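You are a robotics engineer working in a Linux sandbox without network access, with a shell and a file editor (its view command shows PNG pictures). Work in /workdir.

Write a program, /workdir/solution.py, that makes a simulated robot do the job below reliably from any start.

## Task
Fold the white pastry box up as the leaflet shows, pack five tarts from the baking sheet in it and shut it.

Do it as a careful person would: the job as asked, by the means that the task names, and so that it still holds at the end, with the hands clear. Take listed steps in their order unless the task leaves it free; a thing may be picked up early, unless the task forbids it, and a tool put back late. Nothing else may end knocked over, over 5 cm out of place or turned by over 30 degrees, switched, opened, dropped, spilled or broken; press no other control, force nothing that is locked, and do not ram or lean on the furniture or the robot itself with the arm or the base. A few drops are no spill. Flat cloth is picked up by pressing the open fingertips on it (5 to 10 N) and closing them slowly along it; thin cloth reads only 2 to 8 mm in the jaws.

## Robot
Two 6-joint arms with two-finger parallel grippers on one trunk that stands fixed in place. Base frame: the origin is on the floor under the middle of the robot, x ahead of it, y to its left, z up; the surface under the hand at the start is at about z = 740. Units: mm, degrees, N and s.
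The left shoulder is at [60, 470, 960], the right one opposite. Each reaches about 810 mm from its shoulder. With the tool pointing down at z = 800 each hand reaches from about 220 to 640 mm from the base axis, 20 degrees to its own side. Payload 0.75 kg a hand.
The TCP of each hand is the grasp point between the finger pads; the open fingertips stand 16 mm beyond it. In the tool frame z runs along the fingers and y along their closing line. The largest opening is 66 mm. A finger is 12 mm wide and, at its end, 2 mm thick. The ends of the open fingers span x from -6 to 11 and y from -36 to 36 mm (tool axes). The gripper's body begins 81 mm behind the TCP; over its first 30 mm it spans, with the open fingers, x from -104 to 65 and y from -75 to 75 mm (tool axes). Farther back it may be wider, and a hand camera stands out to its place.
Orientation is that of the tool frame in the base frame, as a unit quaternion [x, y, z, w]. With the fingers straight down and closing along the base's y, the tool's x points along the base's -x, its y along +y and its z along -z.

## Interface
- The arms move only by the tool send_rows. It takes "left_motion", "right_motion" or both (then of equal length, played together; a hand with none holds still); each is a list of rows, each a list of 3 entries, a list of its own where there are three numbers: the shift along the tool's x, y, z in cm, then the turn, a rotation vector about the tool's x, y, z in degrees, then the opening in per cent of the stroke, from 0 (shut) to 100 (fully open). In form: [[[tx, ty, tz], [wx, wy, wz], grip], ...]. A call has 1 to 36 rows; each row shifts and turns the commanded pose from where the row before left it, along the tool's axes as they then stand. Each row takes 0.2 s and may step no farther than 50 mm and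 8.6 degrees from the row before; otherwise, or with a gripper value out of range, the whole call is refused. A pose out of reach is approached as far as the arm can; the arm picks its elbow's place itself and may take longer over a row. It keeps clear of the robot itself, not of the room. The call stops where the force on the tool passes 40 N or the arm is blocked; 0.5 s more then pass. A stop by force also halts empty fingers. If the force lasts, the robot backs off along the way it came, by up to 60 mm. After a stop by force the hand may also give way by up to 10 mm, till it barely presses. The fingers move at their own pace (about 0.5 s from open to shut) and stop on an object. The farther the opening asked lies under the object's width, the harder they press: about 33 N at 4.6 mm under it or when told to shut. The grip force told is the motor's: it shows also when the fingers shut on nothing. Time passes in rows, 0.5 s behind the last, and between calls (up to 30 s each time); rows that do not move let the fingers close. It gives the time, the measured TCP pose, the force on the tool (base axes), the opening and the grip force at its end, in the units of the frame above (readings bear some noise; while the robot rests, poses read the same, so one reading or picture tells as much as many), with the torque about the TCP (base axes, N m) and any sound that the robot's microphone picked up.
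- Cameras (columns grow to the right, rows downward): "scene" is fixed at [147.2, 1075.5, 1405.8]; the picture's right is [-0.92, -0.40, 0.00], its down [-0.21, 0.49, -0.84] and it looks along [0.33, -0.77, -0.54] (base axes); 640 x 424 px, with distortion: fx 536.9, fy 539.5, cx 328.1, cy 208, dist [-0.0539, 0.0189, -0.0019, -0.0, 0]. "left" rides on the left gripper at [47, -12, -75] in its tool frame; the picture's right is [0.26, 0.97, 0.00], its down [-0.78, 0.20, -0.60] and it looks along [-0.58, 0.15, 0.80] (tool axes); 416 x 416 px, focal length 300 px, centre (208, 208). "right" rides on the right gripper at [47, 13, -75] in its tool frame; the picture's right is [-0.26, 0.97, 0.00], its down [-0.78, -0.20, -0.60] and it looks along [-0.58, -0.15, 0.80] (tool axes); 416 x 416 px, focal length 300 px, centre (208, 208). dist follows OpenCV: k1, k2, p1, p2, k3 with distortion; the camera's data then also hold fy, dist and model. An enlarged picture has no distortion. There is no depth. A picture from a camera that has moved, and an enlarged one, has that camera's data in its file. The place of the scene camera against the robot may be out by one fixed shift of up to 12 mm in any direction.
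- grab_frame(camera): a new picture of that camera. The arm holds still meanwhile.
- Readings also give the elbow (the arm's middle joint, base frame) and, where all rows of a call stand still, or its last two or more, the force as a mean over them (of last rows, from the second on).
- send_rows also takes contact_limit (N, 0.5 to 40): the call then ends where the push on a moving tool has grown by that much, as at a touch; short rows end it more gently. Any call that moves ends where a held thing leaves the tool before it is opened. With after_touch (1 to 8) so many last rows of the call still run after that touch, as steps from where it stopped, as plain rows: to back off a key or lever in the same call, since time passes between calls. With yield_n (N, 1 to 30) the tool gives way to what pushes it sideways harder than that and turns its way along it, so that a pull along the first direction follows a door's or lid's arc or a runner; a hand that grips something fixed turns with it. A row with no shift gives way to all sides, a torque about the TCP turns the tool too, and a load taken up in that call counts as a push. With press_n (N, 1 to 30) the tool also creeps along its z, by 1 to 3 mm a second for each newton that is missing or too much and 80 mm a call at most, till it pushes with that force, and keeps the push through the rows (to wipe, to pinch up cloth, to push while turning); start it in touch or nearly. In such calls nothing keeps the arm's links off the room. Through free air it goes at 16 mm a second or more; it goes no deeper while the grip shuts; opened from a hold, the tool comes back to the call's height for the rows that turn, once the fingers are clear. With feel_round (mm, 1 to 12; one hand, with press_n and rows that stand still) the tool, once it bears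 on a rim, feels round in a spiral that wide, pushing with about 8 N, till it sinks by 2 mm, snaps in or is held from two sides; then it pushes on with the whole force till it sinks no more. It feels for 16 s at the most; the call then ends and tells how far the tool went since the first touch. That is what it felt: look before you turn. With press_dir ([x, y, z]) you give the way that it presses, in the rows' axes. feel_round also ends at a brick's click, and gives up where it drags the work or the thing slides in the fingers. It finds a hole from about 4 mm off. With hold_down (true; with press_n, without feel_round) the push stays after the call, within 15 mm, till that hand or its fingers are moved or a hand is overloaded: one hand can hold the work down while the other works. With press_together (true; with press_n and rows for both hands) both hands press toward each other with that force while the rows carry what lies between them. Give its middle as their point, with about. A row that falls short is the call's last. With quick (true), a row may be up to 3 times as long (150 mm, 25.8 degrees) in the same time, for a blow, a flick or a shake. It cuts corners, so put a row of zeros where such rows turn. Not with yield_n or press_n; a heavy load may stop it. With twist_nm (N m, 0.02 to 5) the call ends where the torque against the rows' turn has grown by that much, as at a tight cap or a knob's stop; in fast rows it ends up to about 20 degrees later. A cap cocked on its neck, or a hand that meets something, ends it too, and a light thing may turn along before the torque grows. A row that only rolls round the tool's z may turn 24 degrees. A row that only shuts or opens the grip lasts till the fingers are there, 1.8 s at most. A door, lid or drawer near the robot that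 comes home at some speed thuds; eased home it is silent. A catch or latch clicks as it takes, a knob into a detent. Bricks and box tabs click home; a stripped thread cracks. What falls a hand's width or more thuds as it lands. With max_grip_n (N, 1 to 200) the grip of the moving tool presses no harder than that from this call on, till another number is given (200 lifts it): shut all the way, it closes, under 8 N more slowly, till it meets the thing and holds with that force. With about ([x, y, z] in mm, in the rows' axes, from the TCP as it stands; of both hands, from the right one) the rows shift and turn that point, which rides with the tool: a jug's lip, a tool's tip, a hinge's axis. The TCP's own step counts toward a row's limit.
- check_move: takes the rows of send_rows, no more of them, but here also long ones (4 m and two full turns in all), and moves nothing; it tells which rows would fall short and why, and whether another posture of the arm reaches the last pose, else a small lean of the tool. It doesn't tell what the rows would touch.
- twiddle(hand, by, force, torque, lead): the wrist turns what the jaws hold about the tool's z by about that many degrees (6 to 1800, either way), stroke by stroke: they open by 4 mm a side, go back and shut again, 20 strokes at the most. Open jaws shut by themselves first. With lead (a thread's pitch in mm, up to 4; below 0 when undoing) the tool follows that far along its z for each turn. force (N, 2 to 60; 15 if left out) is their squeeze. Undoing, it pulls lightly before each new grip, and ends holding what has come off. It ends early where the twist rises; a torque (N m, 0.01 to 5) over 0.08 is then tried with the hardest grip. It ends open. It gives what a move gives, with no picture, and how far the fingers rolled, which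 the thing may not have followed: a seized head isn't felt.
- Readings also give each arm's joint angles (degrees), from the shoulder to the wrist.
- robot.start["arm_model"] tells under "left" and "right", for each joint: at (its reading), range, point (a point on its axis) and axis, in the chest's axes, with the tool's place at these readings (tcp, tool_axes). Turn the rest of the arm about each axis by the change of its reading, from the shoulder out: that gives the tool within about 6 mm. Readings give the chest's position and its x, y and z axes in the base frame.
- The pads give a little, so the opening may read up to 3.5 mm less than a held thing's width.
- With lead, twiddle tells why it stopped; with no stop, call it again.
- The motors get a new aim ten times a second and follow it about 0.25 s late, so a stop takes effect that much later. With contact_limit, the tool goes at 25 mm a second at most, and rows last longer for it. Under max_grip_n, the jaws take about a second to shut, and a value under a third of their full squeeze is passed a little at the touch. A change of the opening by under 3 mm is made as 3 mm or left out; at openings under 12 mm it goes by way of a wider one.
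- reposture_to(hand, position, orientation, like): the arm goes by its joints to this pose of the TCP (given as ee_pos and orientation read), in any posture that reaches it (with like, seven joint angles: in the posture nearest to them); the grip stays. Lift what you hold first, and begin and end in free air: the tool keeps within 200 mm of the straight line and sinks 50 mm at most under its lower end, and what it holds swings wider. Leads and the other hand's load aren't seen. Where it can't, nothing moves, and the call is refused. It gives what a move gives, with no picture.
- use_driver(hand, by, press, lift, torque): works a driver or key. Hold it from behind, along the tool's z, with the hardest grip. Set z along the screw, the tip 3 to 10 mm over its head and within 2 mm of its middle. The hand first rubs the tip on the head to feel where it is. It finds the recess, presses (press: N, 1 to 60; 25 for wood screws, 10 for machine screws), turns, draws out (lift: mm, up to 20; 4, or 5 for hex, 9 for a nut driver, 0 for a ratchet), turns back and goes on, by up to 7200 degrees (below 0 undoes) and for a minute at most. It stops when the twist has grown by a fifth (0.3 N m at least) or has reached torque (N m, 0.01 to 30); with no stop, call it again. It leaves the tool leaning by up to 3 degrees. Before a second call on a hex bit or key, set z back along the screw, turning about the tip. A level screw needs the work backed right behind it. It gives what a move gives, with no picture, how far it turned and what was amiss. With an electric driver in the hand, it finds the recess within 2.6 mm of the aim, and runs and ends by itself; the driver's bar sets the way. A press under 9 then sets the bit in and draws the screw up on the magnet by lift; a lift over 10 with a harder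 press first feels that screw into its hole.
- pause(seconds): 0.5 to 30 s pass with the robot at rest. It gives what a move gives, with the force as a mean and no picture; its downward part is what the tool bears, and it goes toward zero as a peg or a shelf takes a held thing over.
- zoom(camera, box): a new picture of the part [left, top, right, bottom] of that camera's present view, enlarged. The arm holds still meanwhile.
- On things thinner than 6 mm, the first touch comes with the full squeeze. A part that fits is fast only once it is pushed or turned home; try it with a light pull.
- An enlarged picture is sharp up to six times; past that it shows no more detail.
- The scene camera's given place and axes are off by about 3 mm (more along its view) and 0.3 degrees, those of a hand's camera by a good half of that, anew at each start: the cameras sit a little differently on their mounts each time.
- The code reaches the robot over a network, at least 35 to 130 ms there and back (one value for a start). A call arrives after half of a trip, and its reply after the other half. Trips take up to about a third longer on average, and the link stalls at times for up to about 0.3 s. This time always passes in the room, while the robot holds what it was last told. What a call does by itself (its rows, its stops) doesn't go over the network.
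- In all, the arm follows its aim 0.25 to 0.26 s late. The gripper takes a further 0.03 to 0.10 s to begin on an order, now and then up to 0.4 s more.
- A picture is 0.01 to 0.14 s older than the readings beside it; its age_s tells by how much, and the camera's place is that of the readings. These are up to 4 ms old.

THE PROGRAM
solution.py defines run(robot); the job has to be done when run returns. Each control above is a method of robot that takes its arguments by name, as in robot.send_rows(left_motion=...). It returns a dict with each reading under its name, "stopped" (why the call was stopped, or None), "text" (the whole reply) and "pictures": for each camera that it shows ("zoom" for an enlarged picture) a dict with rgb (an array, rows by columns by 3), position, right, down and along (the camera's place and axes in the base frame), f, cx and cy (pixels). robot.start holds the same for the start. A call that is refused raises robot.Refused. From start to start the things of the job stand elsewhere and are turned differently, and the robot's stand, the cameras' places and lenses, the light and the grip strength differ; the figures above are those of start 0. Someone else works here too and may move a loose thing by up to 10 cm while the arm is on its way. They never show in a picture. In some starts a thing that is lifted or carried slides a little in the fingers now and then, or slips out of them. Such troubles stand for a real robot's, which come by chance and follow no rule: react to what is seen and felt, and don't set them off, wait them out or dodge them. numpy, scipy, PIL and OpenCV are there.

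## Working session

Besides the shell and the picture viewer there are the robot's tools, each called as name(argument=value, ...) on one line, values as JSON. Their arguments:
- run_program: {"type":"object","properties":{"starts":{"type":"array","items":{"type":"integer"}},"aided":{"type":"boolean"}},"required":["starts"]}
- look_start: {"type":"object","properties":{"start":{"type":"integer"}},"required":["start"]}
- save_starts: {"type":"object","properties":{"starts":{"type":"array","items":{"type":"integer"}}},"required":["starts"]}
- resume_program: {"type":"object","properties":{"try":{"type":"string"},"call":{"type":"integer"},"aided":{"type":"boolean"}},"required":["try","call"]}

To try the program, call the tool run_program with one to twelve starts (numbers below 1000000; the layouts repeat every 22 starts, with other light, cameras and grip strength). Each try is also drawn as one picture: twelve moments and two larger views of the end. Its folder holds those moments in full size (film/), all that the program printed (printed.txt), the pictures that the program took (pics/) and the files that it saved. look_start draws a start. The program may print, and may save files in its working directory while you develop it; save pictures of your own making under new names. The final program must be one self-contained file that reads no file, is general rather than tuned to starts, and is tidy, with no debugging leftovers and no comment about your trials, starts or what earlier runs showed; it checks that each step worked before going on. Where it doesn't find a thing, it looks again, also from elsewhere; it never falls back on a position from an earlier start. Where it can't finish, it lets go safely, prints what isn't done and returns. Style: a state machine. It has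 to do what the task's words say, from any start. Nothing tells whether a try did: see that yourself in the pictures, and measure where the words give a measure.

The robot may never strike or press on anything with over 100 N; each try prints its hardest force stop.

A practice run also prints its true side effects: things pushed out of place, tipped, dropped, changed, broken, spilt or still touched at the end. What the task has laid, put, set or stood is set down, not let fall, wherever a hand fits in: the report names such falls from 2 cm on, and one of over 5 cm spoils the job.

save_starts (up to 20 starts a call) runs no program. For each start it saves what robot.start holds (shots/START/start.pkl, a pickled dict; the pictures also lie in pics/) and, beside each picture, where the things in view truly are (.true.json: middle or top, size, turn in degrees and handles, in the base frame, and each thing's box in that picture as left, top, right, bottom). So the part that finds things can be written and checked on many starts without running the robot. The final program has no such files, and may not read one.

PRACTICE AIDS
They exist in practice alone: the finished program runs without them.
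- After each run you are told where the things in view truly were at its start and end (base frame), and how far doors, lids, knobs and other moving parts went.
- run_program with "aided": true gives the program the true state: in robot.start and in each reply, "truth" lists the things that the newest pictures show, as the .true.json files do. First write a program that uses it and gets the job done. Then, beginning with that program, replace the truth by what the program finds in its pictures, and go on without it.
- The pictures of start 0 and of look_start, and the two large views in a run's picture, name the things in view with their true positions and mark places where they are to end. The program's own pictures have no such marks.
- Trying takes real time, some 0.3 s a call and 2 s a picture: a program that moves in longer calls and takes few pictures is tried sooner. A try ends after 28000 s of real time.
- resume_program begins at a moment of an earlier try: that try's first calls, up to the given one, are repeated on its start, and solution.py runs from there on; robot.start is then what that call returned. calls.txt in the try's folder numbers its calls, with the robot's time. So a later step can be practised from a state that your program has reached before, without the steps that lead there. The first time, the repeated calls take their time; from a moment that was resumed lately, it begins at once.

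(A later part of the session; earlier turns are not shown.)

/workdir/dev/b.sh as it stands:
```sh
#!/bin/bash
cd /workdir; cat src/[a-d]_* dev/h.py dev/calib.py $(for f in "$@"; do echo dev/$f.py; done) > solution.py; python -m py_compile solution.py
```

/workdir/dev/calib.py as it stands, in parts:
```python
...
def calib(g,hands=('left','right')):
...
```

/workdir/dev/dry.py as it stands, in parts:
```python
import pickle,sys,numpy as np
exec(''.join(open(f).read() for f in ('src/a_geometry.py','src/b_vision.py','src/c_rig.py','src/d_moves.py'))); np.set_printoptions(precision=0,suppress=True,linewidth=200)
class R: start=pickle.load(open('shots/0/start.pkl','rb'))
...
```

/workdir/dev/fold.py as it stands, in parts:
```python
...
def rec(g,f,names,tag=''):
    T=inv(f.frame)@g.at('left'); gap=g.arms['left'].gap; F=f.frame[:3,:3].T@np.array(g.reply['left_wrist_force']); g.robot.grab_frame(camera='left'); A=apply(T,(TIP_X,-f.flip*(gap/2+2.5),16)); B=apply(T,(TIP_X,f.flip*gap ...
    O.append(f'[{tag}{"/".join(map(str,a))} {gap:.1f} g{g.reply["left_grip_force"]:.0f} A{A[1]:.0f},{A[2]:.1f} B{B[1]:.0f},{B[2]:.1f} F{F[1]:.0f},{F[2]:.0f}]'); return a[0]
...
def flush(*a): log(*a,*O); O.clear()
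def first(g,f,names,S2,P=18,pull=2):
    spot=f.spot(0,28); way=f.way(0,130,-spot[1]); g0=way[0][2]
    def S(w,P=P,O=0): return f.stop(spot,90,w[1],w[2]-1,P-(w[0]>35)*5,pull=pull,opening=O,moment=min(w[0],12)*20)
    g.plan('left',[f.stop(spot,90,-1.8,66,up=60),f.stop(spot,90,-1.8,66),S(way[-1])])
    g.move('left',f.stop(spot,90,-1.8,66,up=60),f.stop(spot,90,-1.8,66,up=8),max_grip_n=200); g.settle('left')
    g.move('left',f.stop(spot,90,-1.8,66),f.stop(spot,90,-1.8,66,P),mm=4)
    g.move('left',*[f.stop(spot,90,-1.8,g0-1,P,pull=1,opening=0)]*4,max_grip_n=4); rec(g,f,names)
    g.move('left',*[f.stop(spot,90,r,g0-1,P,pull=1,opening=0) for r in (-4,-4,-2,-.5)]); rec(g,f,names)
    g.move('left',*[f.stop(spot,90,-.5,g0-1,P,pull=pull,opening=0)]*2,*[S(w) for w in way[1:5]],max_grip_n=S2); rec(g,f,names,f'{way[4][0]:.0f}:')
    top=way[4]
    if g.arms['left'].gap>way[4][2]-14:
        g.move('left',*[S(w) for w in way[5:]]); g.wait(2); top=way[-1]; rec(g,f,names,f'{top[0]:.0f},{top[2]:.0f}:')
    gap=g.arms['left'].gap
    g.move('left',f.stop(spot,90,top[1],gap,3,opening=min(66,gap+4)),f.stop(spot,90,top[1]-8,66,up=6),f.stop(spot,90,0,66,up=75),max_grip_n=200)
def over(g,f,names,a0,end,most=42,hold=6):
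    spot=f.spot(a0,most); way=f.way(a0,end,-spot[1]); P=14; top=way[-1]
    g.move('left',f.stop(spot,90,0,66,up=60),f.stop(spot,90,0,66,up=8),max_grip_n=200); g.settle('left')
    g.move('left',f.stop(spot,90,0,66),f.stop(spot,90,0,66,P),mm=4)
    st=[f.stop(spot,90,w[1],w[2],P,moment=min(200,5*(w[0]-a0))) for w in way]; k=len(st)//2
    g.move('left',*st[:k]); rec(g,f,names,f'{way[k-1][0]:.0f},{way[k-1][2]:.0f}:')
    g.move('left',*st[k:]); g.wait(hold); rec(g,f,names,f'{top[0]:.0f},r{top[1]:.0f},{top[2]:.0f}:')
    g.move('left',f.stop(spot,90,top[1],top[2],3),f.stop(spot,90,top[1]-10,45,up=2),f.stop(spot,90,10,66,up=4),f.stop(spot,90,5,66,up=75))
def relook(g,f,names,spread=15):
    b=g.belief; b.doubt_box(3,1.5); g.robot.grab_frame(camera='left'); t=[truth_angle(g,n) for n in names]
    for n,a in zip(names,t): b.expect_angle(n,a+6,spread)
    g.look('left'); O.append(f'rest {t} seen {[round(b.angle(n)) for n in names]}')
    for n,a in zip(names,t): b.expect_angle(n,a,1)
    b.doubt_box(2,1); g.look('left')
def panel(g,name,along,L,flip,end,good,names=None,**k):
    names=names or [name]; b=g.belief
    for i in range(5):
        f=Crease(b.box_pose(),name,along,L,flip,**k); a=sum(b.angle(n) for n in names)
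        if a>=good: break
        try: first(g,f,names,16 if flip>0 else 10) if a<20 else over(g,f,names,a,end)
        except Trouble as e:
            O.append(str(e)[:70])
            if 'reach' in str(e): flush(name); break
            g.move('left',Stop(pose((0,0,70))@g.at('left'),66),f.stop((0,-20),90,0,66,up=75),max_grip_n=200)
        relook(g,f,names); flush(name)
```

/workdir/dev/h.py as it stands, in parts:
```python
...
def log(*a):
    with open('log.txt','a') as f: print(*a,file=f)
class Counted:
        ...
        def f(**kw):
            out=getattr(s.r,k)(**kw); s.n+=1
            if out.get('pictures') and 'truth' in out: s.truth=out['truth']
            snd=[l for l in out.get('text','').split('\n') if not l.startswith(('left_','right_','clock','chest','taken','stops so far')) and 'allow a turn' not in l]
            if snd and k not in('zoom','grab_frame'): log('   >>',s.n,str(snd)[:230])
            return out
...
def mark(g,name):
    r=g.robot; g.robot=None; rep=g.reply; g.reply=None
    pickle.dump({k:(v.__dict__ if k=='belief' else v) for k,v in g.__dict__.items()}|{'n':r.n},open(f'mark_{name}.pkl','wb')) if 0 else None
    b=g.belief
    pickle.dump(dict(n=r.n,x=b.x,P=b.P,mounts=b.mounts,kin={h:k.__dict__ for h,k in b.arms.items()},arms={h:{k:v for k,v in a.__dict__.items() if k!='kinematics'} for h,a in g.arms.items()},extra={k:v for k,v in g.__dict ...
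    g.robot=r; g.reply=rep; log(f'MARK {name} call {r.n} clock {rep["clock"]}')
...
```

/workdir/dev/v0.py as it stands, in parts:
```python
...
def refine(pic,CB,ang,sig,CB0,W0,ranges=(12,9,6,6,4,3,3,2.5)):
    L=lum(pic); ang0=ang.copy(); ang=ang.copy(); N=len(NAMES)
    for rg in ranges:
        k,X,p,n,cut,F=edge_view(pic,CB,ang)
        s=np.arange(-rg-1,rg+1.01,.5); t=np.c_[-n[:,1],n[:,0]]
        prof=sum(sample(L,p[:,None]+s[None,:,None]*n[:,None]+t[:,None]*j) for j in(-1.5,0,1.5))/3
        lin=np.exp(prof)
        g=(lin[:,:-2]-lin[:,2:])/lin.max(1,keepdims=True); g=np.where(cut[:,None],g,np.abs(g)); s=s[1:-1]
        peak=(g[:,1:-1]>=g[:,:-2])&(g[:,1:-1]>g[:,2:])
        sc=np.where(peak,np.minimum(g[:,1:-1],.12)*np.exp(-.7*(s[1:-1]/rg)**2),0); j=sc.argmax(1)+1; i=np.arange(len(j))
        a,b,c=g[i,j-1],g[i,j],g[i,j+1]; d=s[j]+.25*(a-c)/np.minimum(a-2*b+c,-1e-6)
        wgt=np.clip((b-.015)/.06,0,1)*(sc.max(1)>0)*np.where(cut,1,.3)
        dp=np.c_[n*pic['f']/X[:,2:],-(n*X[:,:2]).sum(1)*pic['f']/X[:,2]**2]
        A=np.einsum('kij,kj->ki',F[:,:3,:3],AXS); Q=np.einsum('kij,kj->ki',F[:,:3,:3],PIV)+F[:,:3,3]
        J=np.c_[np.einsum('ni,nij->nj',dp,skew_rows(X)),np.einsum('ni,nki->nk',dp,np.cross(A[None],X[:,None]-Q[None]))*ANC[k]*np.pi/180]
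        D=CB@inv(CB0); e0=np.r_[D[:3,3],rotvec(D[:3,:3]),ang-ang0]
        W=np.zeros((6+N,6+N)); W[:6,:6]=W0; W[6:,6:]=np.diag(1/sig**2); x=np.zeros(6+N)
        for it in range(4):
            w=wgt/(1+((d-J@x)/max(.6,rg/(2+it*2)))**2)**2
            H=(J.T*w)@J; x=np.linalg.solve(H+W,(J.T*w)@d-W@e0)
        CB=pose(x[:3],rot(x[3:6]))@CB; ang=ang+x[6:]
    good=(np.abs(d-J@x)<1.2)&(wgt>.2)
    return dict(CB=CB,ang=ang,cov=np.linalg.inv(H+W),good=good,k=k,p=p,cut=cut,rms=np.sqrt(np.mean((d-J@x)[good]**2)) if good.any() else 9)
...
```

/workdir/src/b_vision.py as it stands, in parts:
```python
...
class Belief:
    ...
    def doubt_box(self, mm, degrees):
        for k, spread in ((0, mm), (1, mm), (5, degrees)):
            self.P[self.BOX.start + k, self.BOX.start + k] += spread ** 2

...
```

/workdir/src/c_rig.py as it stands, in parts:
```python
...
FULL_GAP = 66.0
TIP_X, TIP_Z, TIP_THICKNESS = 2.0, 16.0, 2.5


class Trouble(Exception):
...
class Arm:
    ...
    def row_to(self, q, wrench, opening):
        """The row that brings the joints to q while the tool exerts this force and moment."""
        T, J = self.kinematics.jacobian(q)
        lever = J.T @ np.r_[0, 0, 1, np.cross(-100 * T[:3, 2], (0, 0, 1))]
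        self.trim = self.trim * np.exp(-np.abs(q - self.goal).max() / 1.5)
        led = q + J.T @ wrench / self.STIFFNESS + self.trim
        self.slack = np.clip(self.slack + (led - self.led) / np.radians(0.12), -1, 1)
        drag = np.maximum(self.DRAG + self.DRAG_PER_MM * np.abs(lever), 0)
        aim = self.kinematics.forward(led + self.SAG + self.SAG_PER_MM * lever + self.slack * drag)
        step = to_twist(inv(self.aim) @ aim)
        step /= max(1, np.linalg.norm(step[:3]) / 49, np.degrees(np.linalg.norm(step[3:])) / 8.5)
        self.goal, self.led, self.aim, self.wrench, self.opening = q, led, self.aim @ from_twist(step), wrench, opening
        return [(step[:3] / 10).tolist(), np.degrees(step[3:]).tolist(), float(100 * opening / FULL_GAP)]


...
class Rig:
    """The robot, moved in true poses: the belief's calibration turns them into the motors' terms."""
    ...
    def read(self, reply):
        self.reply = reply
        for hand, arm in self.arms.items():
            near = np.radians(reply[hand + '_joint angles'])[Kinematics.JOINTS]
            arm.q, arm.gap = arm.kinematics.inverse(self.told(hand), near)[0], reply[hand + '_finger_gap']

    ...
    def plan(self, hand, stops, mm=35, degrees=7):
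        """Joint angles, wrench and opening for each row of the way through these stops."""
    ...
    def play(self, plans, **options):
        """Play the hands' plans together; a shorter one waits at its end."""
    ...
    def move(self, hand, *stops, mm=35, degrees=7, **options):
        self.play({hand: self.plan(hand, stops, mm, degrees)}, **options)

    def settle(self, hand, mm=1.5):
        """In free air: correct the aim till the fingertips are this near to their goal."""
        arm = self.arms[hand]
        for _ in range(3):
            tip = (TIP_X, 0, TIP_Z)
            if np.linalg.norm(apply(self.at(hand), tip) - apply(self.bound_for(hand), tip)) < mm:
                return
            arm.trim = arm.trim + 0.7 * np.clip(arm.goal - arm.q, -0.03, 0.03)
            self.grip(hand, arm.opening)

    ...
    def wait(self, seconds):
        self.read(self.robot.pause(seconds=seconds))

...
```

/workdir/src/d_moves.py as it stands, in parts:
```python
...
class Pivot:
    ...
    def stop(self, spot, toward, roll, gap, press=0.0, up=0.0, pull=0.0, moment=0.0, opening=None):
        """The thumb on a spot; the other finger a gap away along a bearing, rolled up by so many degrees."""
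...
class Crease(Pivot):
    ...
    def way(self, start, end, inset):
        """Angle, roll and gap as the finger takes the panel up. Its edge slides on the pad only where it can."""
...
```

```bash
cd /workdir; cat runs/026*/log.txt | cut -c1-420
```

```text
sideR [0.3 61.0 g3 A-18,2.1 B46,0.9 F6,11] [3.6 58.4 g3 A-15,2.1 B46,2.3 F7,8] [24:0.1 45.8 g0 A-19,1.6 B28,12.1 F4,9] rest [0.1] seen [2]
sideR [0.2 61.2 g10 A-19,1.9 B45,0.7 F2,13] [3.7 59.4 g4 A-17,1.8 B45,2.2 F6,10] [24:0.0 39.4 g0 A-18,1.6 B23,10.6 F1,7] rest [0.1] seen [2]
sideR [0.2 64.7 g5 A-22,1.7 B46,0.1 F2,22] [3.4 60.0 g10 A-17,1.6 B45,1.5 F6,13] [24:20.4 58.6 g10 A-19,1.3 B41,14.9 F8,11] [77,50:4.7 0.0 g21 A-19,0.9 B-17,2.8 F0,3] rest [4.7] seen [6]
sideR [5.0 61.4 g4 A-19,1.7 B45,0.5 F3,19] [7.5 58.4 g3 A-16,1.5 B45,1.9 F5,14] [24:24.1 56.6 g9 A-18,1.0 B39,14.4 F7,13] [77,50:10.3 0.0 g13 A-20,3.8 B-18,5.7 F0,3] rest [10.3] seen [12]
sideR [10.4 60.6 g11 A-19,1.2 B44,-0.1 F0,20] [12.3 59.6 g2 A-18,1.4 B44,1.6 F4,12] [24:30.0 57.5 g8 A-20,1.3 B39,14.8 F7,11] [77,50:53.5 41.4 g10 A-17,0.7 B11,34.8 F5,23] rest [26.5] seen [27]
MARK sideR call 90 clock 103.9
sideL [0.2 62.0 g4 A-19,0.3 B45,-0.9 F0,14] [3.8 60.1 g3 A-18,0.2 B45,0.4 F3,6] [24:0.5 14.8 g0 A-5,1.0 B12,4.9 F-1,3] rest [0.5] seen [0]
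sideL [0.4 60.7 g3 A-18,0.1 B45,-1.1 F2,22] [4.1 59.8 g3 A-18,0.2 B45,0.4 F2,10] [24:0.0 0.0 g21 A0,0.0 B2,0.6 F-2,5] rest [0.1] seen [6]
sideL [-0.0 49.4 g2 A-18,-0.1 B34,-1.4 F-2,29] [-0.0 38.8 g3 A-17,0.1 B24,-0.1 F-4,10] [24:-0.0 0.0 g0 A2,0.1 B5,0.7 F1,6] rest [-0.0] seen [6]
sideL [-0.2 50.0 g2 A-20,-0.3 B33,-1.8 F-4,28] [-0.1 45.7 g3 A-20,0.1 B28,-0.4 F-4,15] [24:-0.1 0.0 g18 A1,0.2 B4,0.8 F-1,5] rest [-0.0] seen [6]
sideL [-0.0 58.1 g3 A-11,-2.2 B49,-3.0 F4,15] [-0.0 45.8 g0 A-5,-3.0 B43,-2.8 F5,4] [24:-0.0 0.0 g10 A1,-0.5 B4,0.1 F1,3] rest [-0.1] seen [6]
MARK sideL call 156 clock 171.2
wingL [0.1 55.0 g4 A-27,-3.6 B31,-3.7 F-1,20] [0.1 37.1 g0 A-15,-3.7 B25,-3.0 F1,6] [24:0.1 0.0 g17 A-14,-2.6 B-11,-2.2 F1,1] rest [0.1] seen [6]
wingL [0.1 57.8 g9 A-26,-3.7 B34,-3.8 F0,19] [0.1 41.0 g0 A-18,-3.6 B25,-3.1 F0,7] [24:0.1 0.0 g21 A-12,-2.9 B-10,-2.5 F0,2] rest [0.1] seen [6]
wingL [0.1 56.9 g5 A-27,-3.8 B32,-3.9 F0,21] [0.1 41.2 g0 A-18,-3.5 B26,-2.8 F1,6] [24:0.1 0.0 g21 A-13,-3.5 B-11,-3.1 F1,3] rest [-0.1] seen [6]
wingL [-0.1 56.8 g7 A-25,-3.4 B34,-3.6 F-1,19] [-0.1 31.4 g0 A-13,-3.5 B21,-2.8 F1,4] [24:-0.1 0.0 g12 A-14,-2.3 B-12,-1.9 F1,3] rest [-0.1] seen [6]
wingL [-0.1 60.2 g3 A-25,-3.4 B38,-3.5 F1,21] [-0.1 45.4 g0 A-17,-3.6 B31,-2.6 F2,7] [24:-0.1 0.0 g0 A-12,-3.6 B-9,-3.1 F0,3] rest [0.0] seen [6]
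MARK wingL call 227 clock 242.4
```

```bash
cd /workdir; python - <<'E'
s=open('dev/fold.py').read()
a=s.index('def first('); b=s.index('def over(')
s=s[:a]+'''def first(g,f,names,S2,P=21,Q=31,pull=3):
    spot=f.spot(0,28); way=f.way(0,130,-spot[1]); g0=way[0][2]; O2=way[-1][2]-12
    def S(w): return f.stop(spot,90,w[1],w[2]-1,Q-min(w[0],70)/12,pull=pull,opening=O2,moment=min(w[0],12)*20)
    g.plan('left',[f.stop(spot,90,-1.8,66,up=60),f.stop(spot,90,-1.8,66),S(way[-1])])
    g.move('left',f.stop(spot,90,-1.8,66,up=60),f.stop(spot,90,-1.8,66,up=8),max_grip_n=200); g.settle('left')
    g.move('left',f.stop(spot,90,-1.8,66),f.stop(spot,90,-1.8,66,P),mm=4)
    g.move('left',*[f.stop(spot,90,-1.8,g0-1,P,pull=1,opening=g0-9)]*4,max_grip_n=4); rec(g,f,names)
    g.move('left',*[f.stop(spot,90,r,g0-1,p,pull=1,opening=g0-9) for r,p in ((-3.5,P),(-3.5,P),(-2,Q-3),(-.5,Q))]); rec(g,f,names)
    g.play({'left':[(q,w,O2) for q,w,o in g.plan('left',[*[f.stop(spot,90,-.5,g0-1,Q,pull=pull)]*2,*[S(w) for w in way[1:5]]])]},max_grip_n=S2); rec(g,f,names,f'{way[4][0]:.0f}:')
    top=way[4]
    if g.arms['left'].gap>O2+3:
        g.move('left',*[S(w) for w in way[5:]]); g.wait(2); top=way[-1]; rec(g,f,names,f'{top[0]:.0f},{top[2]:.0f}:')
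    gap=g.arms['left'].gap
    g.move('left',f.stop(spot,90,top[1],gap,12,opening=min(66,gap+4)),f.stop(spot,90,top[1],gap,3,opening=min(66,gap+4)),f.stop(spot,90,top[1]-8,66,up=6),f.stop(spot,90,0,66,up=75),max_grip_n=200)
'''+s[b:]
s=s.replace("P=14; top","P=20; top").replace("b.doubt_box(3,1.5); g.robot","b.doubt_box(8,3); g.robot").replace("16 if flip>0 else 10","17 if flip>0 else 10").replace("range(5):","range(4):")
open('dev/fold.py','w').write(s)
E
dev/b.sh fold e13
```

```text
(no output)
```

resume_program(try="025_start6", call=14, aided=true)

```text
start 6: the program ran to its end; ended at 195 s after 157 calls; force stops 6, the hardest at 46 N; side effects: none; picture: runs/027_start6/film.png
truly, at the start (base frame, mm): white pastry box middle [377.0, 318.0, 741.0], turned -90.0 degrees; tart middle [514.0, -13.0, 753.0], turned -53.0 degrees; white pastry box inside top [378.0, 318.0, 743.0], turned -90.0 degrees; tart middle [489.0, -99.0, 753.0], turned -13.0 degrees; tart middle [455.0, 41.0, 753.0], turned -133.0 degrees; tart middle [430.0, -45.0, 753.0], turned -93.0 degrees; tart middle [572.0, -68.0, 753.0], turned 27.0 degrees; baking sheet middle [487.0, -43.0, 744.0], turned -133.0 degrees; white pastry box right front ear middle [278.0, 197.0, 741.0], turned to -0.0 degrees (shut 90.0, open 0.0); white pastry box right side middle [377.0, 197.0, 741.0], turned to 0.0 degrees (shut 90.0, open 0.0); white pastry box right back ear middle [473.0, 197.0, 741.0], turned to 0.0 degrees (shut 90.0, open 0.0); white pastry box front wall middle [280.0, 318.0, 741.0], turned to -0.0 degrees (shut 90.0, open 0.0); white pastry box wall top middle [254.0, 318.0, 741.0], turned to -0.0 degrees (shut 90.0, open 0.0); white pastry box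 inner wall middle [229.0, 318.0, 741.0], turned to 0.0 degrees (shut 90.0, open 0.0); white pastry box back wall middle [474.0, 318.0, 741.0], turned to -0.0 degrees (shut 90.0, open 0.0); white pastry box right lid wing middle [568.0, 207.0, 741.0], turned to 0.0 degrees (shut 90.0, open 0.0)
truly, at the end (base frame, mm): white pastry box middle [376.0, 313.0, 742.0], turned -94.0 degrees; tart middle [514.0, -13.0, 753.0], turned -53.0 degrees; white pastry box inside top [378.0, 312.0, 743.0], turned -94.0 degrees; tart middle [489.0, -99.0, 753.0], turned -13.0 degrees; tart middle [572.0, -68.0, 753.0], turned 27.0 degrees; white pastry box left lid wing middle [574.0, 412.0, 742.0], turned to 1.5 degrees (shut 90.0, open 0.0); white pastry box left back ear middle [480.0, 426.0, 750.0], turned to 1.0 degrees (shut 90.0, open 0.0); white pastry box lid middle [564.0, 301.0, 741.0], turned to 0.1 degrees (shut 90.0, open 0.0); white pastry box lid flap middle [651.0, 296.0, 742.0], turned to 0.4 degrees (shut 90.0, open 0.0); white pastry box back wall middle [473.0, 307.0, 742.0], turned to -0.1 degrees (shut 90.0, open 0.0); white pastry box left side middle [384.0, 433.0, 750.0], turned to 21.2 degrees (shut 90.0, open 0.0); white pastry box right lid wing middle [560.0, 190.0, 742.0], turned to 0.5 degrees (shut 90.0, open 0.0); white pastry box right back ear middle [465.0, 186.0, 744.0], turned to 0.0 degrees (shut 90.0, open 0.0); leaflet middle [737.0, 624.0, 873.0], turned -90.0 degrees; white pastry box left front ear middle [285.0, 438.0, 750.0], turned to 1.0 degrees (shut 90.0, open 0.0); white pastry box right side middle [369.0, 191.0, 743.0], turned to 5.0 degrees (shut 90.0, open 0.0)
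truly, parts that move: white pastry box right front ear turns from 90 (shut) to 0 (open) degrees: -0 at the start, -0 to 1.1 on the way, 1 at the end; white pastry box right side turns from 90 (shut) to 0 (open) degrees: 0 at the start, 0 to 19.9 on the way, 5 at the end; white pastry box right back ear turns from 90 (shut) to 0 (open) degrees: 0 at the start, 0 to 1.2 on the way, 0 at the end; white pastry box front wall turns from 90 (shut) to 0 (open) degrees: -0 at the start, -0.4 to 0.7 on the way, 0.6 at the end; white pastry box wall top turns from 90 (shut) to 0 (open) degrees: -0 at the start, -0 to 0.2 on the way, 0 at the end; white pastry box inner wall turns from 90 (shut) to 0 (open) degrees: 0 at the start, 0 to 0.2 on the way, 0.1 at the end; white pastry box back wall turns from 90 (shut) to 0 (open) degrees: -0 at the start, -0.8 to 0.9 on the way, -0.1 at the end; white pastry box right lid wing turns from 90 (shut) to 0 (open) degrees: 0 at the start, 0 to 0.5 on the way, 0.5 at the end
```

```bash
cd /workdir; cat runs/027*/log.txt | cut -c1-420
```

```text
sideR [0.4 61.6 g6 A-18,2.3 B46,1.5 F4,13] [3.8 61.7 g2 A-18,2.1 B46,2.7 F5,24] [24:19.9 59.9 g9 A-22,1.7 B39,15.2 F11,17] [77,50:4.0 32.4 g0 A-23,0.7 B1,26.7 F9,34] rest [4.0] seen [10]
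   >> 37 ['stopped in row 5 (left hand): the force on the tool passed its limit at 44 N (the readings are from after the stop); the commanded pose is now the measured one']
sideR [6.3 54.5 g2 A-20,2.1 B37,0.7 F1,21] a move was stopped: stopped in row 5 (left hand): the force on the too rest [6.3] seen [8]
   >> 48 ['stopped in row 5 (left hand): the force on the tool passed its limit at 44 N (the readings are from after the stop); the commanded pose is now the measured one']
sideR [6.7 63.5 g4 A-21,1.7 B45,0.3 F3,19] a move was stopped: stopped in row 5 (left hand): the force on the too rest [5.6] seen [8]
   >> 60 ['stopped in row 6 (left hand): the force on the tool passed its limit at 45 N (the readings are from after the stop); the commanded pose is now the measured one']
sideR [5.8 61.0 g10 A-19,1.4 B45,0.2 F3,19] a move was stopped: stopped in row 6 (left hand): the force on the too rest [5.7] seen [8]
MARK sideR call 64 clock 73.2
   >> 70 ['stopped in row 6 (left hand): the force on the tool passed its limit at 46 N (the readings are from after the stop); the commanded pose is now the measured one']
sideL [0.4 62.2 g5 A-20,0.3 B45,-1.0 F2,27] a move was stopped: stopped in row 6 (left hand): the force on the too rest [1.1] seen [2]
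sideL [1.1 60.8 g3 A-19,0.6 B44,-0.6 F2,25] [3.5 60.8 g3 A-19,0.5 B45,0.5 F-0,37] [24:20.7 59.2 g14 A-19,0.4 B41,14.1 F9,29] [77,50:8.3 32.0 g0 A-20,-0.5 B3,25.2 F12,32] rest [8.4] seen [14]
   >> 91 ['heard: thud']
sideL [3.1 55.0 g2 A-18,0.4 B40,-0.8 F-1,26] [3.0 52.6 g2 A-18,0.2 B37,0.2 F-2,35] [24:12.6 40.4 g6 A-18,0.9 B24,10.2 F2,23] rest [6.8] seen [11]
   >> 114 ['stopped in row 7 (left hand): the force on the tool passed its limit at 40 N (the readings are from after the stop); the commanded pose is now the measured one']
sideL [6.6 59.4 g10 A-18,0.5 B44,-0.8 F-0,23] [8.8 59.6 g3 A-18,0.2 B44,0.6 F-0,37] [24:26.1 57.8 g16 A-18,0.5 B41,14.2 F6,30] a move was stopped: stopped in row 7 (left hand): the force on the too rest [21.2] seen [23]
MARK sideL call 118 clock 137.4
   >> 126 ['stopped in row 6 (left hand): the force on the tool passed its limit at 46 N (the readings are from after the stop); the commanded pose is now the measured one']
wingL [0.7 62.4 g5 A-29,-0.6 B36,-0.9 F0,29] a move was stopped: stopped in row 6 (left hand): the force on the too rest [1.1] seen [0]
wingL [1.2 61.6 g3 A-28,-0.3 B36,-0.3 F1,25] [2.9 61.4 g3 A-28,-0.4 B36,1.3 F-1,37] [24:1.6 28.8 g0 A-27,-0.2 B4,4.9 F3,25] rest [1.5] seen [0]
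wingL [1.4 60.7 g3 A-27,-0.4 B36,-0.7 F1,29] [2.8 60.7 g3 A-27,-0.7 B36,1.1 F-1,40] [24:1.8 29.0 g0 A-27,-0.0 B4,5.1 F3,25] rest [1.5] seen [0]
wingL [1.5 60.2 g3 A-27,-0.1 B36,-0.1 F1,27] [3.1 60.2 g3 A-27,-0.4 B36,1.4 F0,37] [24:1.5 28.3 g0 A-27,0.0 B3,5.1 F3,26] rest [1.5] seen [0]
MARK wingL call 171 clock 194.4
```

```bash
cd /workdir; python - <<'E'
s=open('dev/fold.py').read()
a=s.index('def first('); b=s.index('def over(')
s=s[:a]+'''def first(g,f,names,S2,P=19,Q=26,pull=3):
    spot=f.spot(0,26); g0=f.way(0,10,-spot[1])[0][2]; wide=min(66,g0+3.5); DIP=-5
    g.plan('left',[f.stop(spot,90,DIP,66,up=60),f.stop(spot,90,DIP,66),f.stop(spot,90,54,50)])
    g.move('left',f.stop(spot,90,DIP,wide,up=60),f.stop(spot,90,DIP,wide,up=9),max_grip_n=200); g.settle('left')
    g.move('left',f.stop(spot,90,DIP,wide,up=2),f.stop(spot,90,DIP,wide,P),mm=4); rec(g,f,names,'land ')
    for a0,end in ((0,19),(3,130)):
        way=f.way(a0,end,-spot[1]); O2=way[-1][2]-10; top=way[-1]
        def S(w): return f.stop(spot,90,w[1],w[2]-1,P+(Q-P)*min(1,w[0]/12)-w[0]/12,pull=pull,moment=min(w[0],20)*14)
        def play(stops,o,**k): g.play({'left':[(q,w,o) for q,w,_ in g.plan('left',stops)]},**k)
        play([f.stop(spot,90,r,g0-1,P,pull=1) for r in np.linspace(DIP,-1,9)],g0-9,max_grip_n=4); rec(g,f,names)
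        play([*[f.stop(spot,90,-1,g0-1,P,pull=pull)]*2,*[S(w) for w in way[1:]]],O2,max_grip_n=S2); rec(g,f,names,f'{top[0]:.0f},{top[2]:.0f}:'); g.wait(4); rec(g,f,names)
        gap=g.arms['left'].gap
        if not a0:
            g.move('left',f.stop(spot,90,top[1],gap,P,opening=66),f.stop(spot,90,top[1],wide,P-3,opening=66),f.stop(spot,90,3,wide,P-5),f.stop(spot,90,DIP,wide,P-5),f.stop(spot,90,DIP,wide,P),max_grip_n=200); rec(g,f,names,'dip ')
    g.move('left',f.stop(spot,90,top[1],gap,12,opening=min(66,gap+4)),f.stop(spot,90,top[1],gap,3,opening=min(66,gap+4)),f.stop(spot,90,top[1]-8,66,up=6),f.stop(spot,90,0,66,up=75),max_grip_n=200)
'''+s[b:]
s=s.replace("17 if flip>0 else 10","18 if flip>0 else 11").replace("range(4):","range(3):").replace("P=20; top","P=17; top")
open('dev/fold.py','w').write(s)
E
dev/b.sh fold e13
```

```text
(no output)
```

resume_program(try="025_start6", call=14, aided=true)

```text
start 6: the program ran to its end; ended at 277 s after 179 calls; force stops 1, the hardest at 40 N; side effects: none; picture: runs/028_start6/film.png
truly, at the start (base frame, mm): white pastry box middle [377.0, 318.0, 741.0], turned -90.0 degrees; tart middle [514.0, -13.0, 753.0], turned -53.0 degrees; white pastry box inside top [378.0, 318.0, 743.0], turned -90.0 degrees; tart middle [489.0, -99.0, 753.0], turned -13.0 degrees; tart middle [455.0, 41.0, 753.0], turned -133.0 degrees; tart middle [430.0, -45.0, 753.0], turned -93.0 degrees; tart middle [572.0, -68.0, 753.0], turned 27.0 degrees; baking sheet middle [487.0, -43.0, 744.0], turned -133.0 degrees; white pastry box right front ear middle [278.0, 197.0, 741.0], turned to -0.0 degrees (shut 90.0, open 0.0); white pastry box right side middle [377.0, 197.0, 741.0], turned to 0.0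 degrees (shut 90.0, open 0.0); white pastry box right back ear middle [473.0, 197.0, 741.0], turned to 0.0 degrees (shut 90.0, open 0.0); white pastry box front wall middle [280.0, 318.0, 741.0], turned to -0.0 degrees (shut 90.0, open 0.0); white pastry box wall top middle [254.0, 318.0, 741.0], turned to -0.0 degrees (shut 90.0, open 0.0); white pastry box inner wall middle [229.0, 318.0, 741.0], turned to 0.0 degrees (shut 90.0, open 0.0); white pastry box back wall middle [474.0, 318.0, 741.0], turned to -0.0 degrees (shut 90.0, open 0.0); white pastry box right lid wing middle [568.0, 207.0, 741.0], turned to 0.0 degrees (shut 90.0, open 0.0)
truly, at the end (base frame, mm): white pastry box middle [385.0, 304.0, 742.0], turned -103.0 degrees; tart middle [514.0, -13.0, 753.0], turned -53.0 degrees; white pastry box inside top [387.0, 304.0, 743.0], turned -103.0 degrees; tart middle [489.0, -99.0, 753.0], turned -13.0 degrees; tart middle [430.0, -45.0, 753.0], turned -93.0 degrees; tart middle [572.0, -68.0, 753.0], turned 27.0 degrees; white pastry box left lid wing middle [597.0, 369.0, 743.0], turned to 4.0 degrees (shut 90.0, open 0.0); white pastry box left back ear middle [506.0, 400.0, 743.0], turned to 1.0 degrees (shut 90.0, open 0.0); white pastry box lid middle [568.0, 261.0, 742.0], turned to -0.5 degrees (shut 90.0, open 0.0); white pastry box back wall middle [479.0, 282.0, 742.0], turned to 0.3 degrees (shut 90.0, open 0.0); white pastry box lid flap middle [653.0, 241.0, 742.0], turned to 0.4 degrees (shut 90.0, open 0.0); white pastry box left side middle [413.0, 423.0, 743.0], turned to 3.7 degrees (shut 90.0, open 0.0); white pastry box right lid wing middle [545.0, 152.0, 742.0], turned to 1.1 degrees (shut 90.0, open 0.0); leaflet middle [748.0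, 636.0, 873.0], turned -88.0 degrees; white pastry box right back ear middle [451.0, 164.0, 742.0], turned to -0.0 degrees (shut 90.0, open 0.0); white pastry box left front ear middle [316.0, 445.0, 743.0], turned to 1.0 degrees (shut 90.0, open 0.0)
truly, parts that move: white pastry box right front ear turns from 90 (shut) to 0 (open) degrees: -0 at the start, -0 to 0.5 on the way, 0.4 at the end; white pastry box right side turns from 90 (shut) to 0 (open) degrees: 0 at the start, -0.4 to 1.1 on the way, 0.1 at the end; white pastry box right back ear turns from 90 (shut) to 0 (open) degrees: 0 at the start, 0 to 0.5 on the way, -0 at the end; white pastry box front wall turns from 90 (shut) to 0 (open) degrees: -0 at the start, -0.1 to 0.6 on the way, -0.1 at the end; white pastry box wall top turns from 90 (shut) to 0 (open) degrees: -0 at the start, -0 to 0.1 on the way, 0.1 at the end; white pastry box inner wall turns from 90 (shut) to 0 (open) degrees: 0 at the start, 0 to 0.1 on the way, 0.1 at the end; white pastry box back wall turns from 90 (shut) to 0 (open) degrees: -0 at the start, -2.1 to 0.3 on the way, 0.3 at the end; white pastry box right lid wing turns from 90 (shut) to 0 (open) degrees: 0 at the start, 0 to 1.1 on the way, 1.1 at the end
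```

```bash
cd /workdir; cat runs/028*/log.txt | cut -c1-520
```

```text
sideR [land 0.0 64.0 g0 A-18,3.8 B49,-0.5 F-5,32] [0.0 53.3 g0 A-9,2.0 B46,2.2 F9,8] [19,61:0.1 48.8 g0 A-15,1.8 B36,10.1 F9,13] [0.1 48.7 g0 A-15,1.8 B35,10.1 F9,14] [dip 0.2 63.7 g0 A-19,3.8 B47,-0.5 F-10,36] [0.0 53.6 g0 A-10,2.1 B46,1.9 F8,9] [78,49:0.2 35.5 g0 A-20,0.4 B4,29.7 F8,26] [0.2 35.2 g0 A-20,0.3 B4,29.4 F9,27] rest [0.2] seen [2]
sideR [land 0.2 63.8 g0 A-17,3.1 B49,-0.7 F-4,34] [0.2 53.3 g0 A-9,2.0 B47,2.0 F8,10] [19,61:0.2 48.8 g0 A-15,1.5 B36,10.0 F9,13] [0.2 48.8 g0 A-15,1.5 B35,10.1 F8,15] [dip 0.3 64.3 g0 A-19,3.3 B48,-0.7 F-9,32] [0.0 53.8 g0 A-10,1.7 B47,1.7 F8,10] [78,49:0.1 35.8 g0 A-20,-0.3 B5,29.1 F9,27] [0.1 35.8 g0 A-20,-0.5 B4,29.0 F8,27] rest [0.1] seen [2]
sideR [land 0.1 63.4 g0 A-17,3.4 B48,-0.8 F-7,37] [0.1 52.1 g0 A-8,1.6 B47,1.5 F8,11] [19,61:0.1 51.2 g0 A-13,1.4 B40,10.3 F10,14] [0.2 51.2 g0 A-14,1.2 B39,10.1 F8,14] [dip 0.3 64.2 g0 A-18,3.3 B49,-0.7 F-7,34] [0.0 52.6 g0 A-7,1.7 B48,1.6 F8,10] [78,49:0.1 35.0 g0 A-18,-0.4 B6,28.4 F10,28] [0.1 35.0 g0 A-18,-0.5 B6,28.4 F8,29] rest [-0.4] seen [1]
MARK sideR call 83 clock 117.4
sideL [land 0.1 64.9 g0 A-20,1.3 B47,-2.9 F-4,27] [3.6 54.0 g2 A-11,0.2 B46,-0.0 F5,9] [19,61:0.1 49.7 g0 A-17,0.3 B34,8.9 F5,12] [0.1 49.8 g0 A-18,0.3 B34,9.1 F5,10] [dip 0.3 64.6 g0 A-21,1.4 B46,-2.9 F-4,32] [0.0 52.3 g0 A-12,0.3 B43,0.0 F3,11] [78,49:0.1 34.7 g0 A-17,-0.9 B7,27.6 F11,29] [0.1 34.6 g0 A-18,-1.0 B5,27.4 F10,29] rest [0.0] seen [1]
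   >> 120 ['stopped in row 11 (left hand): the force on the tool passed its limit at 40 N (the readings are from after the stop); the commanded pose is now the measured one']
sideL [land 0.0 64.1 g0 A-18,1.2 B48,-2.9 F-3,32] [0.0 54.5 g0 A-11,0.2 B46,-0.1 F4,13] [19,61:0.1 50.2 g0 A-16,0.2 B36,8.9 F6,15] [0.1 50.2 g0 A-16,0.2 B36,9.1 F4,14] [dip 0.2 64.6 g0 A-18,1.3 B49,-2.9 F-3,30] [0.2 52.3 g0 A-12,0.4 B43,-0.0 F4,12] a move was stopped: stopped in row 11 (left hand): the force on the to rest [1.3] seen [3]
sideL [land 1.3 65.0 g0 A-19,1.7 B48,-2.9 F-3,28] [1.3 52.6 g0 A-9,0.5 B47,0.1 F6,7] [19,61:1.3 52.4 g0 A-18,0.5 B36,9.2 F5,9] [1.4 52.6 g0 A-19,0.4 B36,9.2 F4,7] [dip 1.4 65.0 g0 A-17,1.6 B50,-3.0 F-1,29] [0.0 52.9 g0 A-10,0.5 B46,-0.4 F4,6] [78,49:0.1 35.0 g0 A-21,-0.4 B3,27.9 F9,25] [0.1 35.0 g0 A-22,-0.6 B3,27.8 F9,25] rest [2.1] seen [2]
MARK sideL call 146 clock 207.8
wingL [land 1.0 65.4 g0 A-25,-0.2 B43,-3.1 F-2,26] [1.0 51.7 g0 A-22,-0.1 B33,0.5 F0,8] [19,59:0.5 47.4 g0 A-24,-0.5 B26,6.2 F5,28] [0.5 47.2 g0 A-24,-0.6 B25,6.3 F4,28] [dip 0.5 66.0 g0 A-27,-0.6 B42,-3.6 F-4,25] [3.4 52.4 g8 A-22,-0.3 B33,-0.1 F1,8] [90,42:3.8 28.1 g0 A-17,-0.6 B4,20.8 F12,27] [3.8 27.8 g0 A-18,-0.8 B4,20.5 F12,27] rest [3.8] seen [10]
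wingL [land 0.1 65.2 g0 A-27,-0.4 B41,-3.4 F-3,28] [0.1 51.5 g0 A-27,-0.3 B27,0.1 F-1,10] [19,59:0.1 47.3 g0 A-27,-0.5 B22,6.3 F3,27] [0.1 47.2 g0 A-27,-0.5 B22,6.3 F4,27] [dip 0.1 66.0 g0 A-29,-0.4 B40,-3.4 F-4,27] [0.0 51.2 g0 A-27,-0.1 B27,0.2 F-2,7] [90,42:0.1 27.7 g0 A-25,-0.4 B-3,20.7 F12,29] [0.1 27.7 g0 A-26,-1.0 B-4,20.2 F10,28] rest [4.0] seen [3]
wingL the left hand does not reach [594. 328. 775.]
MARK wingL call 193 clock 276.3
```

```bash
cd /workdir; python - <<'E'
s=open('src/c_rig.py').read()
s=s.replace("""        self.slack = np.clip(self.slack + (led - self.led) / np.radians(0.12), -1, 1)
""","""        if max(wrench[2], self.wrench[2]) > -FIRM:
            self.slack = np.clip(self.slack + (led - self.led) / np.radians(0.12), -1, 1)
""").replace("TIP_X, TIP_Z, TIP_THICKNESS = 2.0, 16.0, 2.5\n","TIP_X, TIP_Z, TIP_THICKNESS = 2.0, 16.0, 2.5\nFIRM = 12.0\n")
open('src/c_rig.py','w').write(s)
s=open('dev/fold.py').read()
a=s.index('def first('); b=s.index('def over(')
s=s[:a]+'''def first(g,f,names,S2,P=20,pull=3):
    spot=f.spot(0,26); way=f.way(0,130,-spot[1]); g0=way[0][2]; wide=min(66,g0+4); O2=way[-1][2]-12; top=way[-1]
    def S(w): return f.stop(spot,90,w[1],w[2]-1,P-w[0]/12,pull=pull,moment=min(w[0],20)*18)
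    def play(stops,o,**k): g.play({'left':[(q,w,o) for q,w,_ in g.plan('left',stops)]},**k)
    g.plan('left',[f.stop(spot,90,-1.8,66,up=60),f.stop(spot,90,-1.8,66),S(top)])
    g.move('left',f.stop(spot,90,-2,wide,up=60),f.stop(spot,90,-2,wide,up=8),max_grip_n=200); g.settle('left')
    g.move('left',f.stop(spot,90,-2,wide),f.stop(spot,90,-2,wide,P),mm=4); rec(g,f,names,'land ')
    play([f.stop(spot,90,-2,g0-1,P,pull=1)]*4,g0-12,max_grip_n=4); rec(g,f,names)
    play([f.stop(spot,90,r,g0-1,P,pull=1) for r in (-3.3,-4.6,-3.3,-2,-.5)],g0-12); rec(g,f,names)
    play([*[f.stop(spot,90,-.5,g0-1,P,pull=pull)]*2,*[S(w) for w in way[1:]]],O2,max_grip_n=S2); rec(g,f,names,f'{top[0]:.0f},{top[2]:.0f}:'); g.wait(2)
    gap=g.arms['left'].gap
    g.move('left',f.stop(spot,90,top[1],gap,6,opening=min(66,gap+4)),f.stop(spot,90,top[1],gap,0,opening=min(66,gap+4)),f.stop(spot,90,top[1]-8,66,up=6),f.stop(spot,90,0,66,up=75),max_grip_n=200)
'''+s[b:]
s=s.replace("18 if flip>0 else 11","22 if flip>0 else 14").replace("P=17; top","P=14; top")
open('dev/fold.py','w').write(s)
E
cat > dev/e13.py <<'E'
def run(robot):
    g=Rig(Counted(robot)); calib(g,('left',)); mark(g,'cal')
    for a in (('sideR',0,45,-1,138,72),('sideL',0,45,1,138,72),('wingL',190,36.7,1,152,85)):
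        try: panel(g,*a)
        except Exception: log(traceback.format_exc()[-200:])
        mark(g,a[0])
E
dev/b.sh fold e13
```

```text
(no output)
```

run_program(starts=[6,15], aided=true)

```text
start 6: the program ran to its end; ended at 172 s after 131 calls; force stops 1, the hardest at 40 N; side effects: none; picture: runs/029_start6/film.png
truly, at the start (base frame, mm): white pastry box middle [377.0, 318.0, 741.0], turned -90.0 degrees; tart middle [514.0, -13.0, 753.0], turned -53.0 degrees; white pastry box inside top [378.0, 318.0, 743.0], turned -90.0 degrees; tart middle [489.0, -99.0, 753.0], turned -13.0 degrees; tart middle [455.0, 41.0, 753.0], turned -133.0 degrees; tart middle [430.0, -45.0, 753.0], turned -93.0 degrees; tart middle [572.0, -68.0, 753.0], turned 27.0 degrees; baking sheet middle [487.0, -43.0, 744.0], turned -133.0 degrees; white pastry box right front ear middle [278.0, 197.0, 741.0], turned to -0.0 degrees (shut 90.0, open 0.0); white pastry box right side middle [377.0, 197.0, 741.0], turned to 0.0 degrees (shut 90.0, open 0.0); white pastry box right back ear middle [473.0, 197.0, 741.0], turned to 0.0 degrees (shut 90.0, open 0.0); white pastry box front wall middle [280.0, 318.0, 741.0], turned to -0.0 degrees (shut 90.0, open 0.0); white pastry box wall top middle [254.0, 318.0, 741.0], turned to -0.0 degrees (shut 90.0, open 0.0); white pastry box inner wall middle [229.0, 318.0, 741.0], turned to 0.0 degrees (shut 90.0, open 0.0); white pastry box back wall middle [474.0, 318.0, 741.0], turned to -0.0 degrees (shut 90.0, open 0.0); white pastry box right lid wing middle [568.0, 207.0, 741.0], turned to 0.0 degrees (shut 90.0, open 0.0)
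truly, at the end (base frame, mm): white pastry box middle [393.0, 289.0, 742.0], turned -98.0 degrees; tart middle [514.0, -13.0, 753.0], turned -53.0 degrees; white pastry box inside top [395.0, 289.0, 743.0], turned -98.0 degrees; tart middle [489.0, -99.0, 753.0], turned -13.0 degrees; tart middle [430.0, -45.0, 753.0], turned -93.0 degrees; tart middle [572.0, -68.0, 753.0], turned 27.0 degrees; white pastry box left lid wing middle [598.0, 372.0, 742.0], turned to 1.6 degrees (shut 90.0, open 0.0); white pastry box left back ear middle [505.0, 396.0, 744.0], turned to 0.7 degrees (shut 90.0, open 0.0); white pastry box lid middle [579.0, 262.0, 742.0], turned to 0.0 degrees (shut 90.0, open 0.0); white pastry box back wall middle [489.0, 276.0, 741.0], turned to 0.1 degrees (shut 90.0, open 0.0); white pastry box lid flap middle [665.0, 250.0, 742.0], turned to 0.5 degrees (shut 90.0, open 0.0); white pastry box left side middle [410.0, 410.0, 744.0], turned to 6.4 degrees (shut 90.0, open 0.0); white pastry box right lid wing middle [566.0, 152.0, 742.0], turned to 0.8 degrees (shut 90.0, open 0.0); leaflet middle [738.0, 627.0, 873.0], turned -90.0 degrees; white pastry box right back ear middle [471.0, 158.0, 753.0], turned to -0.9 degrees (shut 90.0, open 0.0); white pastry box left front ear middle [312.0, 424.0, 744.0], turned to 0.5 degrees (shut 90.0, open 0.0)
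truly, parts that move: white pastry box right front ear turns from 90 (shut) to 0 (open) degrees: -0 at the start, -0 to 1.1 on the way, 0.8 at the end; white pastry box right side turns from 90 (shut) to 0 (open) degrees: 0 at the start, 0 to 65.3 on the way, 31.3 at the end; white pastry box right back ear turns from 90 (shut) to 0 (open) degrees: 0 at the start, -1 to 0.1 on the way, -0.9 at the end; white pastry box front wall turns from 90 (shut) to 0 (open) degrees: -0 at the start, -0.3 to 0.6 on the way, 0.2 at the end; white pastry box wall top turns from 90 (shut) to 0 (open) degrees: -0 at the start, -0.1 to 0.3 on the way, 0.2 at the end; white pastry box inner wall turns from 90 (shut) to 0 (open) degrees: 0 at the start, 0 to 0.3 on the way, 0.3 at the end; white pastry box back wall turns from 90 (shut) to 0 (open) degrees: -0 at the start, -1.8 to 0.2 on the way, 0.1 at the end; white pastry box right lid wing turns from 90 (shut) to 0 (open) degrees: 0 at the start, 0 to 0.8 on the way, 0.8 at the end

start 15: the program ran to its end; ended at 163 s after 140 calls; force stops 3, the hardest at 48 N; side effects: none; picture: runs/029_start15/film.png
truly, at the start (base frame, mm): white pastry box middle [338.0, 277.0, 741.0], turned -87.0 degrees; tart middle [497.0, -5.0, 753.0], turned 136.0 degrees; white pastry box inside top [339.0, 277.0, 743.0], turned -87.0 degrees; tart middle [357.0, -37.0, 753.0], turned -104.0 degrees; tart middle [387.0, -121.0, 753.0], turned -64.0 degrees; tart middle [412.0, 21.0, 753.0], turned 176.0 degrees; tart middle [442.0, -63.0, 753.0], turned -144.0 degrees; baking sheet middle [413.0, -35.0, 744.0], turned 136.0 degrees; white pastry box right side middle [345.0, 156.0, 741.0], turned to 0.0 degrees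 (shut 90.0, open 0.0); white pastry box back wall middle [434.0, 283.0, 741.0], turned to -0.0 degrees (shut 90.0, open 0.0); white pastry box front wall middle [241.0, 272.0, 741.0], turned to -0.0 degrees (shut 90.0, open 0.0); white pastry box right back ear middle [441.0, 162.0, 741.0], turned to 0.0 degrees (shut 90.0, open 0.0); white pastry box right front ear middle [246.0, 150.0, 741.0], turned to -0.0 degrees (shut 90.0, open 0.0); white pastry box wall top middle [215.0, 270.0, 741.0], turned to -0.0 degrees (shut 90.0, open 0.0); white pastry box inner wall middle [190.0, 269.0, 741.0], turned to 0.0 degrees (shut 90.0, open 0.0); white pastry box left side middle [330.0, 399.0, 741.0], turned to 0.0 degrees (shut 90.0, open 0.0)
truly, at the end (base frame, mm): white pastry box middle [328.0, 280.0, 742.0], turned -92.0 degrees; tart middle [497.0, -5.0, 753.0], turned 136.0 degrees; white pastry box inside top [329.0, 280.0, 743.0], turned -92.0 degrees; tart middle [357.0, -37.0, 753.0], turned -104.0 degrees; tart middle [387.0, -121.0, 753.0], turned -64.0 degrees; tart middle [412.0, 21.0, 753.0], turned 176.0 degrees; tart middle [442.0, -63.0, 753.0], turned -144.0 degrees; white pastry box left lid wing middle [523.0, 383.0, 750.0], turned to 28.7 degrees (shut 90.0, open 0.0); white pastry box left back ear middle [428.0, 398.0, 743.0], turned to 0.3 degrees (shut 90.0, open 0.0); white pastry box lid middle [516.0, 274.0, 741.0], turned to 0.3 degrees (shut 90.0, open 0.0); white pastry box lid flap middle [603.0, 270.0, 742.0], turned to 0.8 degrees (shut 90.0, open 0.0); white pastry box back wall middle [424.0, 277.0, 742.0], turned to -0.3 degrees (shut 90.0, open 0.0); white pastry box left side middle [332.0, 402.0, 743.0], turned to 2.0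 degrees (shut 90.0, open 0.0); white pastry box right lid wing middle [515.0, 162.0, 742.0], turned to 1.1 degrees (shut 90.0, open 0.0); white pastry box right back ear middle [420.0, 159.0, 754.0], turned to -0.4 degrees (shut 90.0, open 0.0); white pastry box left front ear middle [233.0, 406.0, 743.0], turned to 1.0 degrees (shut 90.0, open 0.0)
truly, parts that move: white pastry box right side turns from 90 (shut) to 0 (open) degrees: 0 at the start, 0 to 68.7 on the way, 33.7 at the end; white pastry box back wall turns from 90 (shut) to 0 (open) degrees: -0 at the start, -0.3 to 0.2 on the way, -0.3 at the end; white pastry box front wall turns from 90 (shut) to 0 (open) degrees: -0 at the start, -0.4 to 0.6 on the way, -0.2 at the end; white pastry box right back ear turns from 90 (shut) to 0 (open) degrees: 0 at the start, -0.4 to 0.1 on the way, -0.4 at the end; white pastry box right front ear turns from 90 (shut) to 0 (open) degrees: -0 at the start, -0.2 to -0 on the way, -0.2 at the end; white pastry box wall top turns from 90 (shut) to 0 (open) degrees: -0 at the start, -0 to 0.2 on the way, 0.2 at the end; white pastry box inner wall turns from 90 (shut) to 0 (open) degrees: 0 at the start, 0 to 0.3 on the way, 0.3 at the end; white pastry box left side turns from 90 (shut) to 0 (open) degrees: 0 at the start, 0 to 3.1 on the way, 2 at the end
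```

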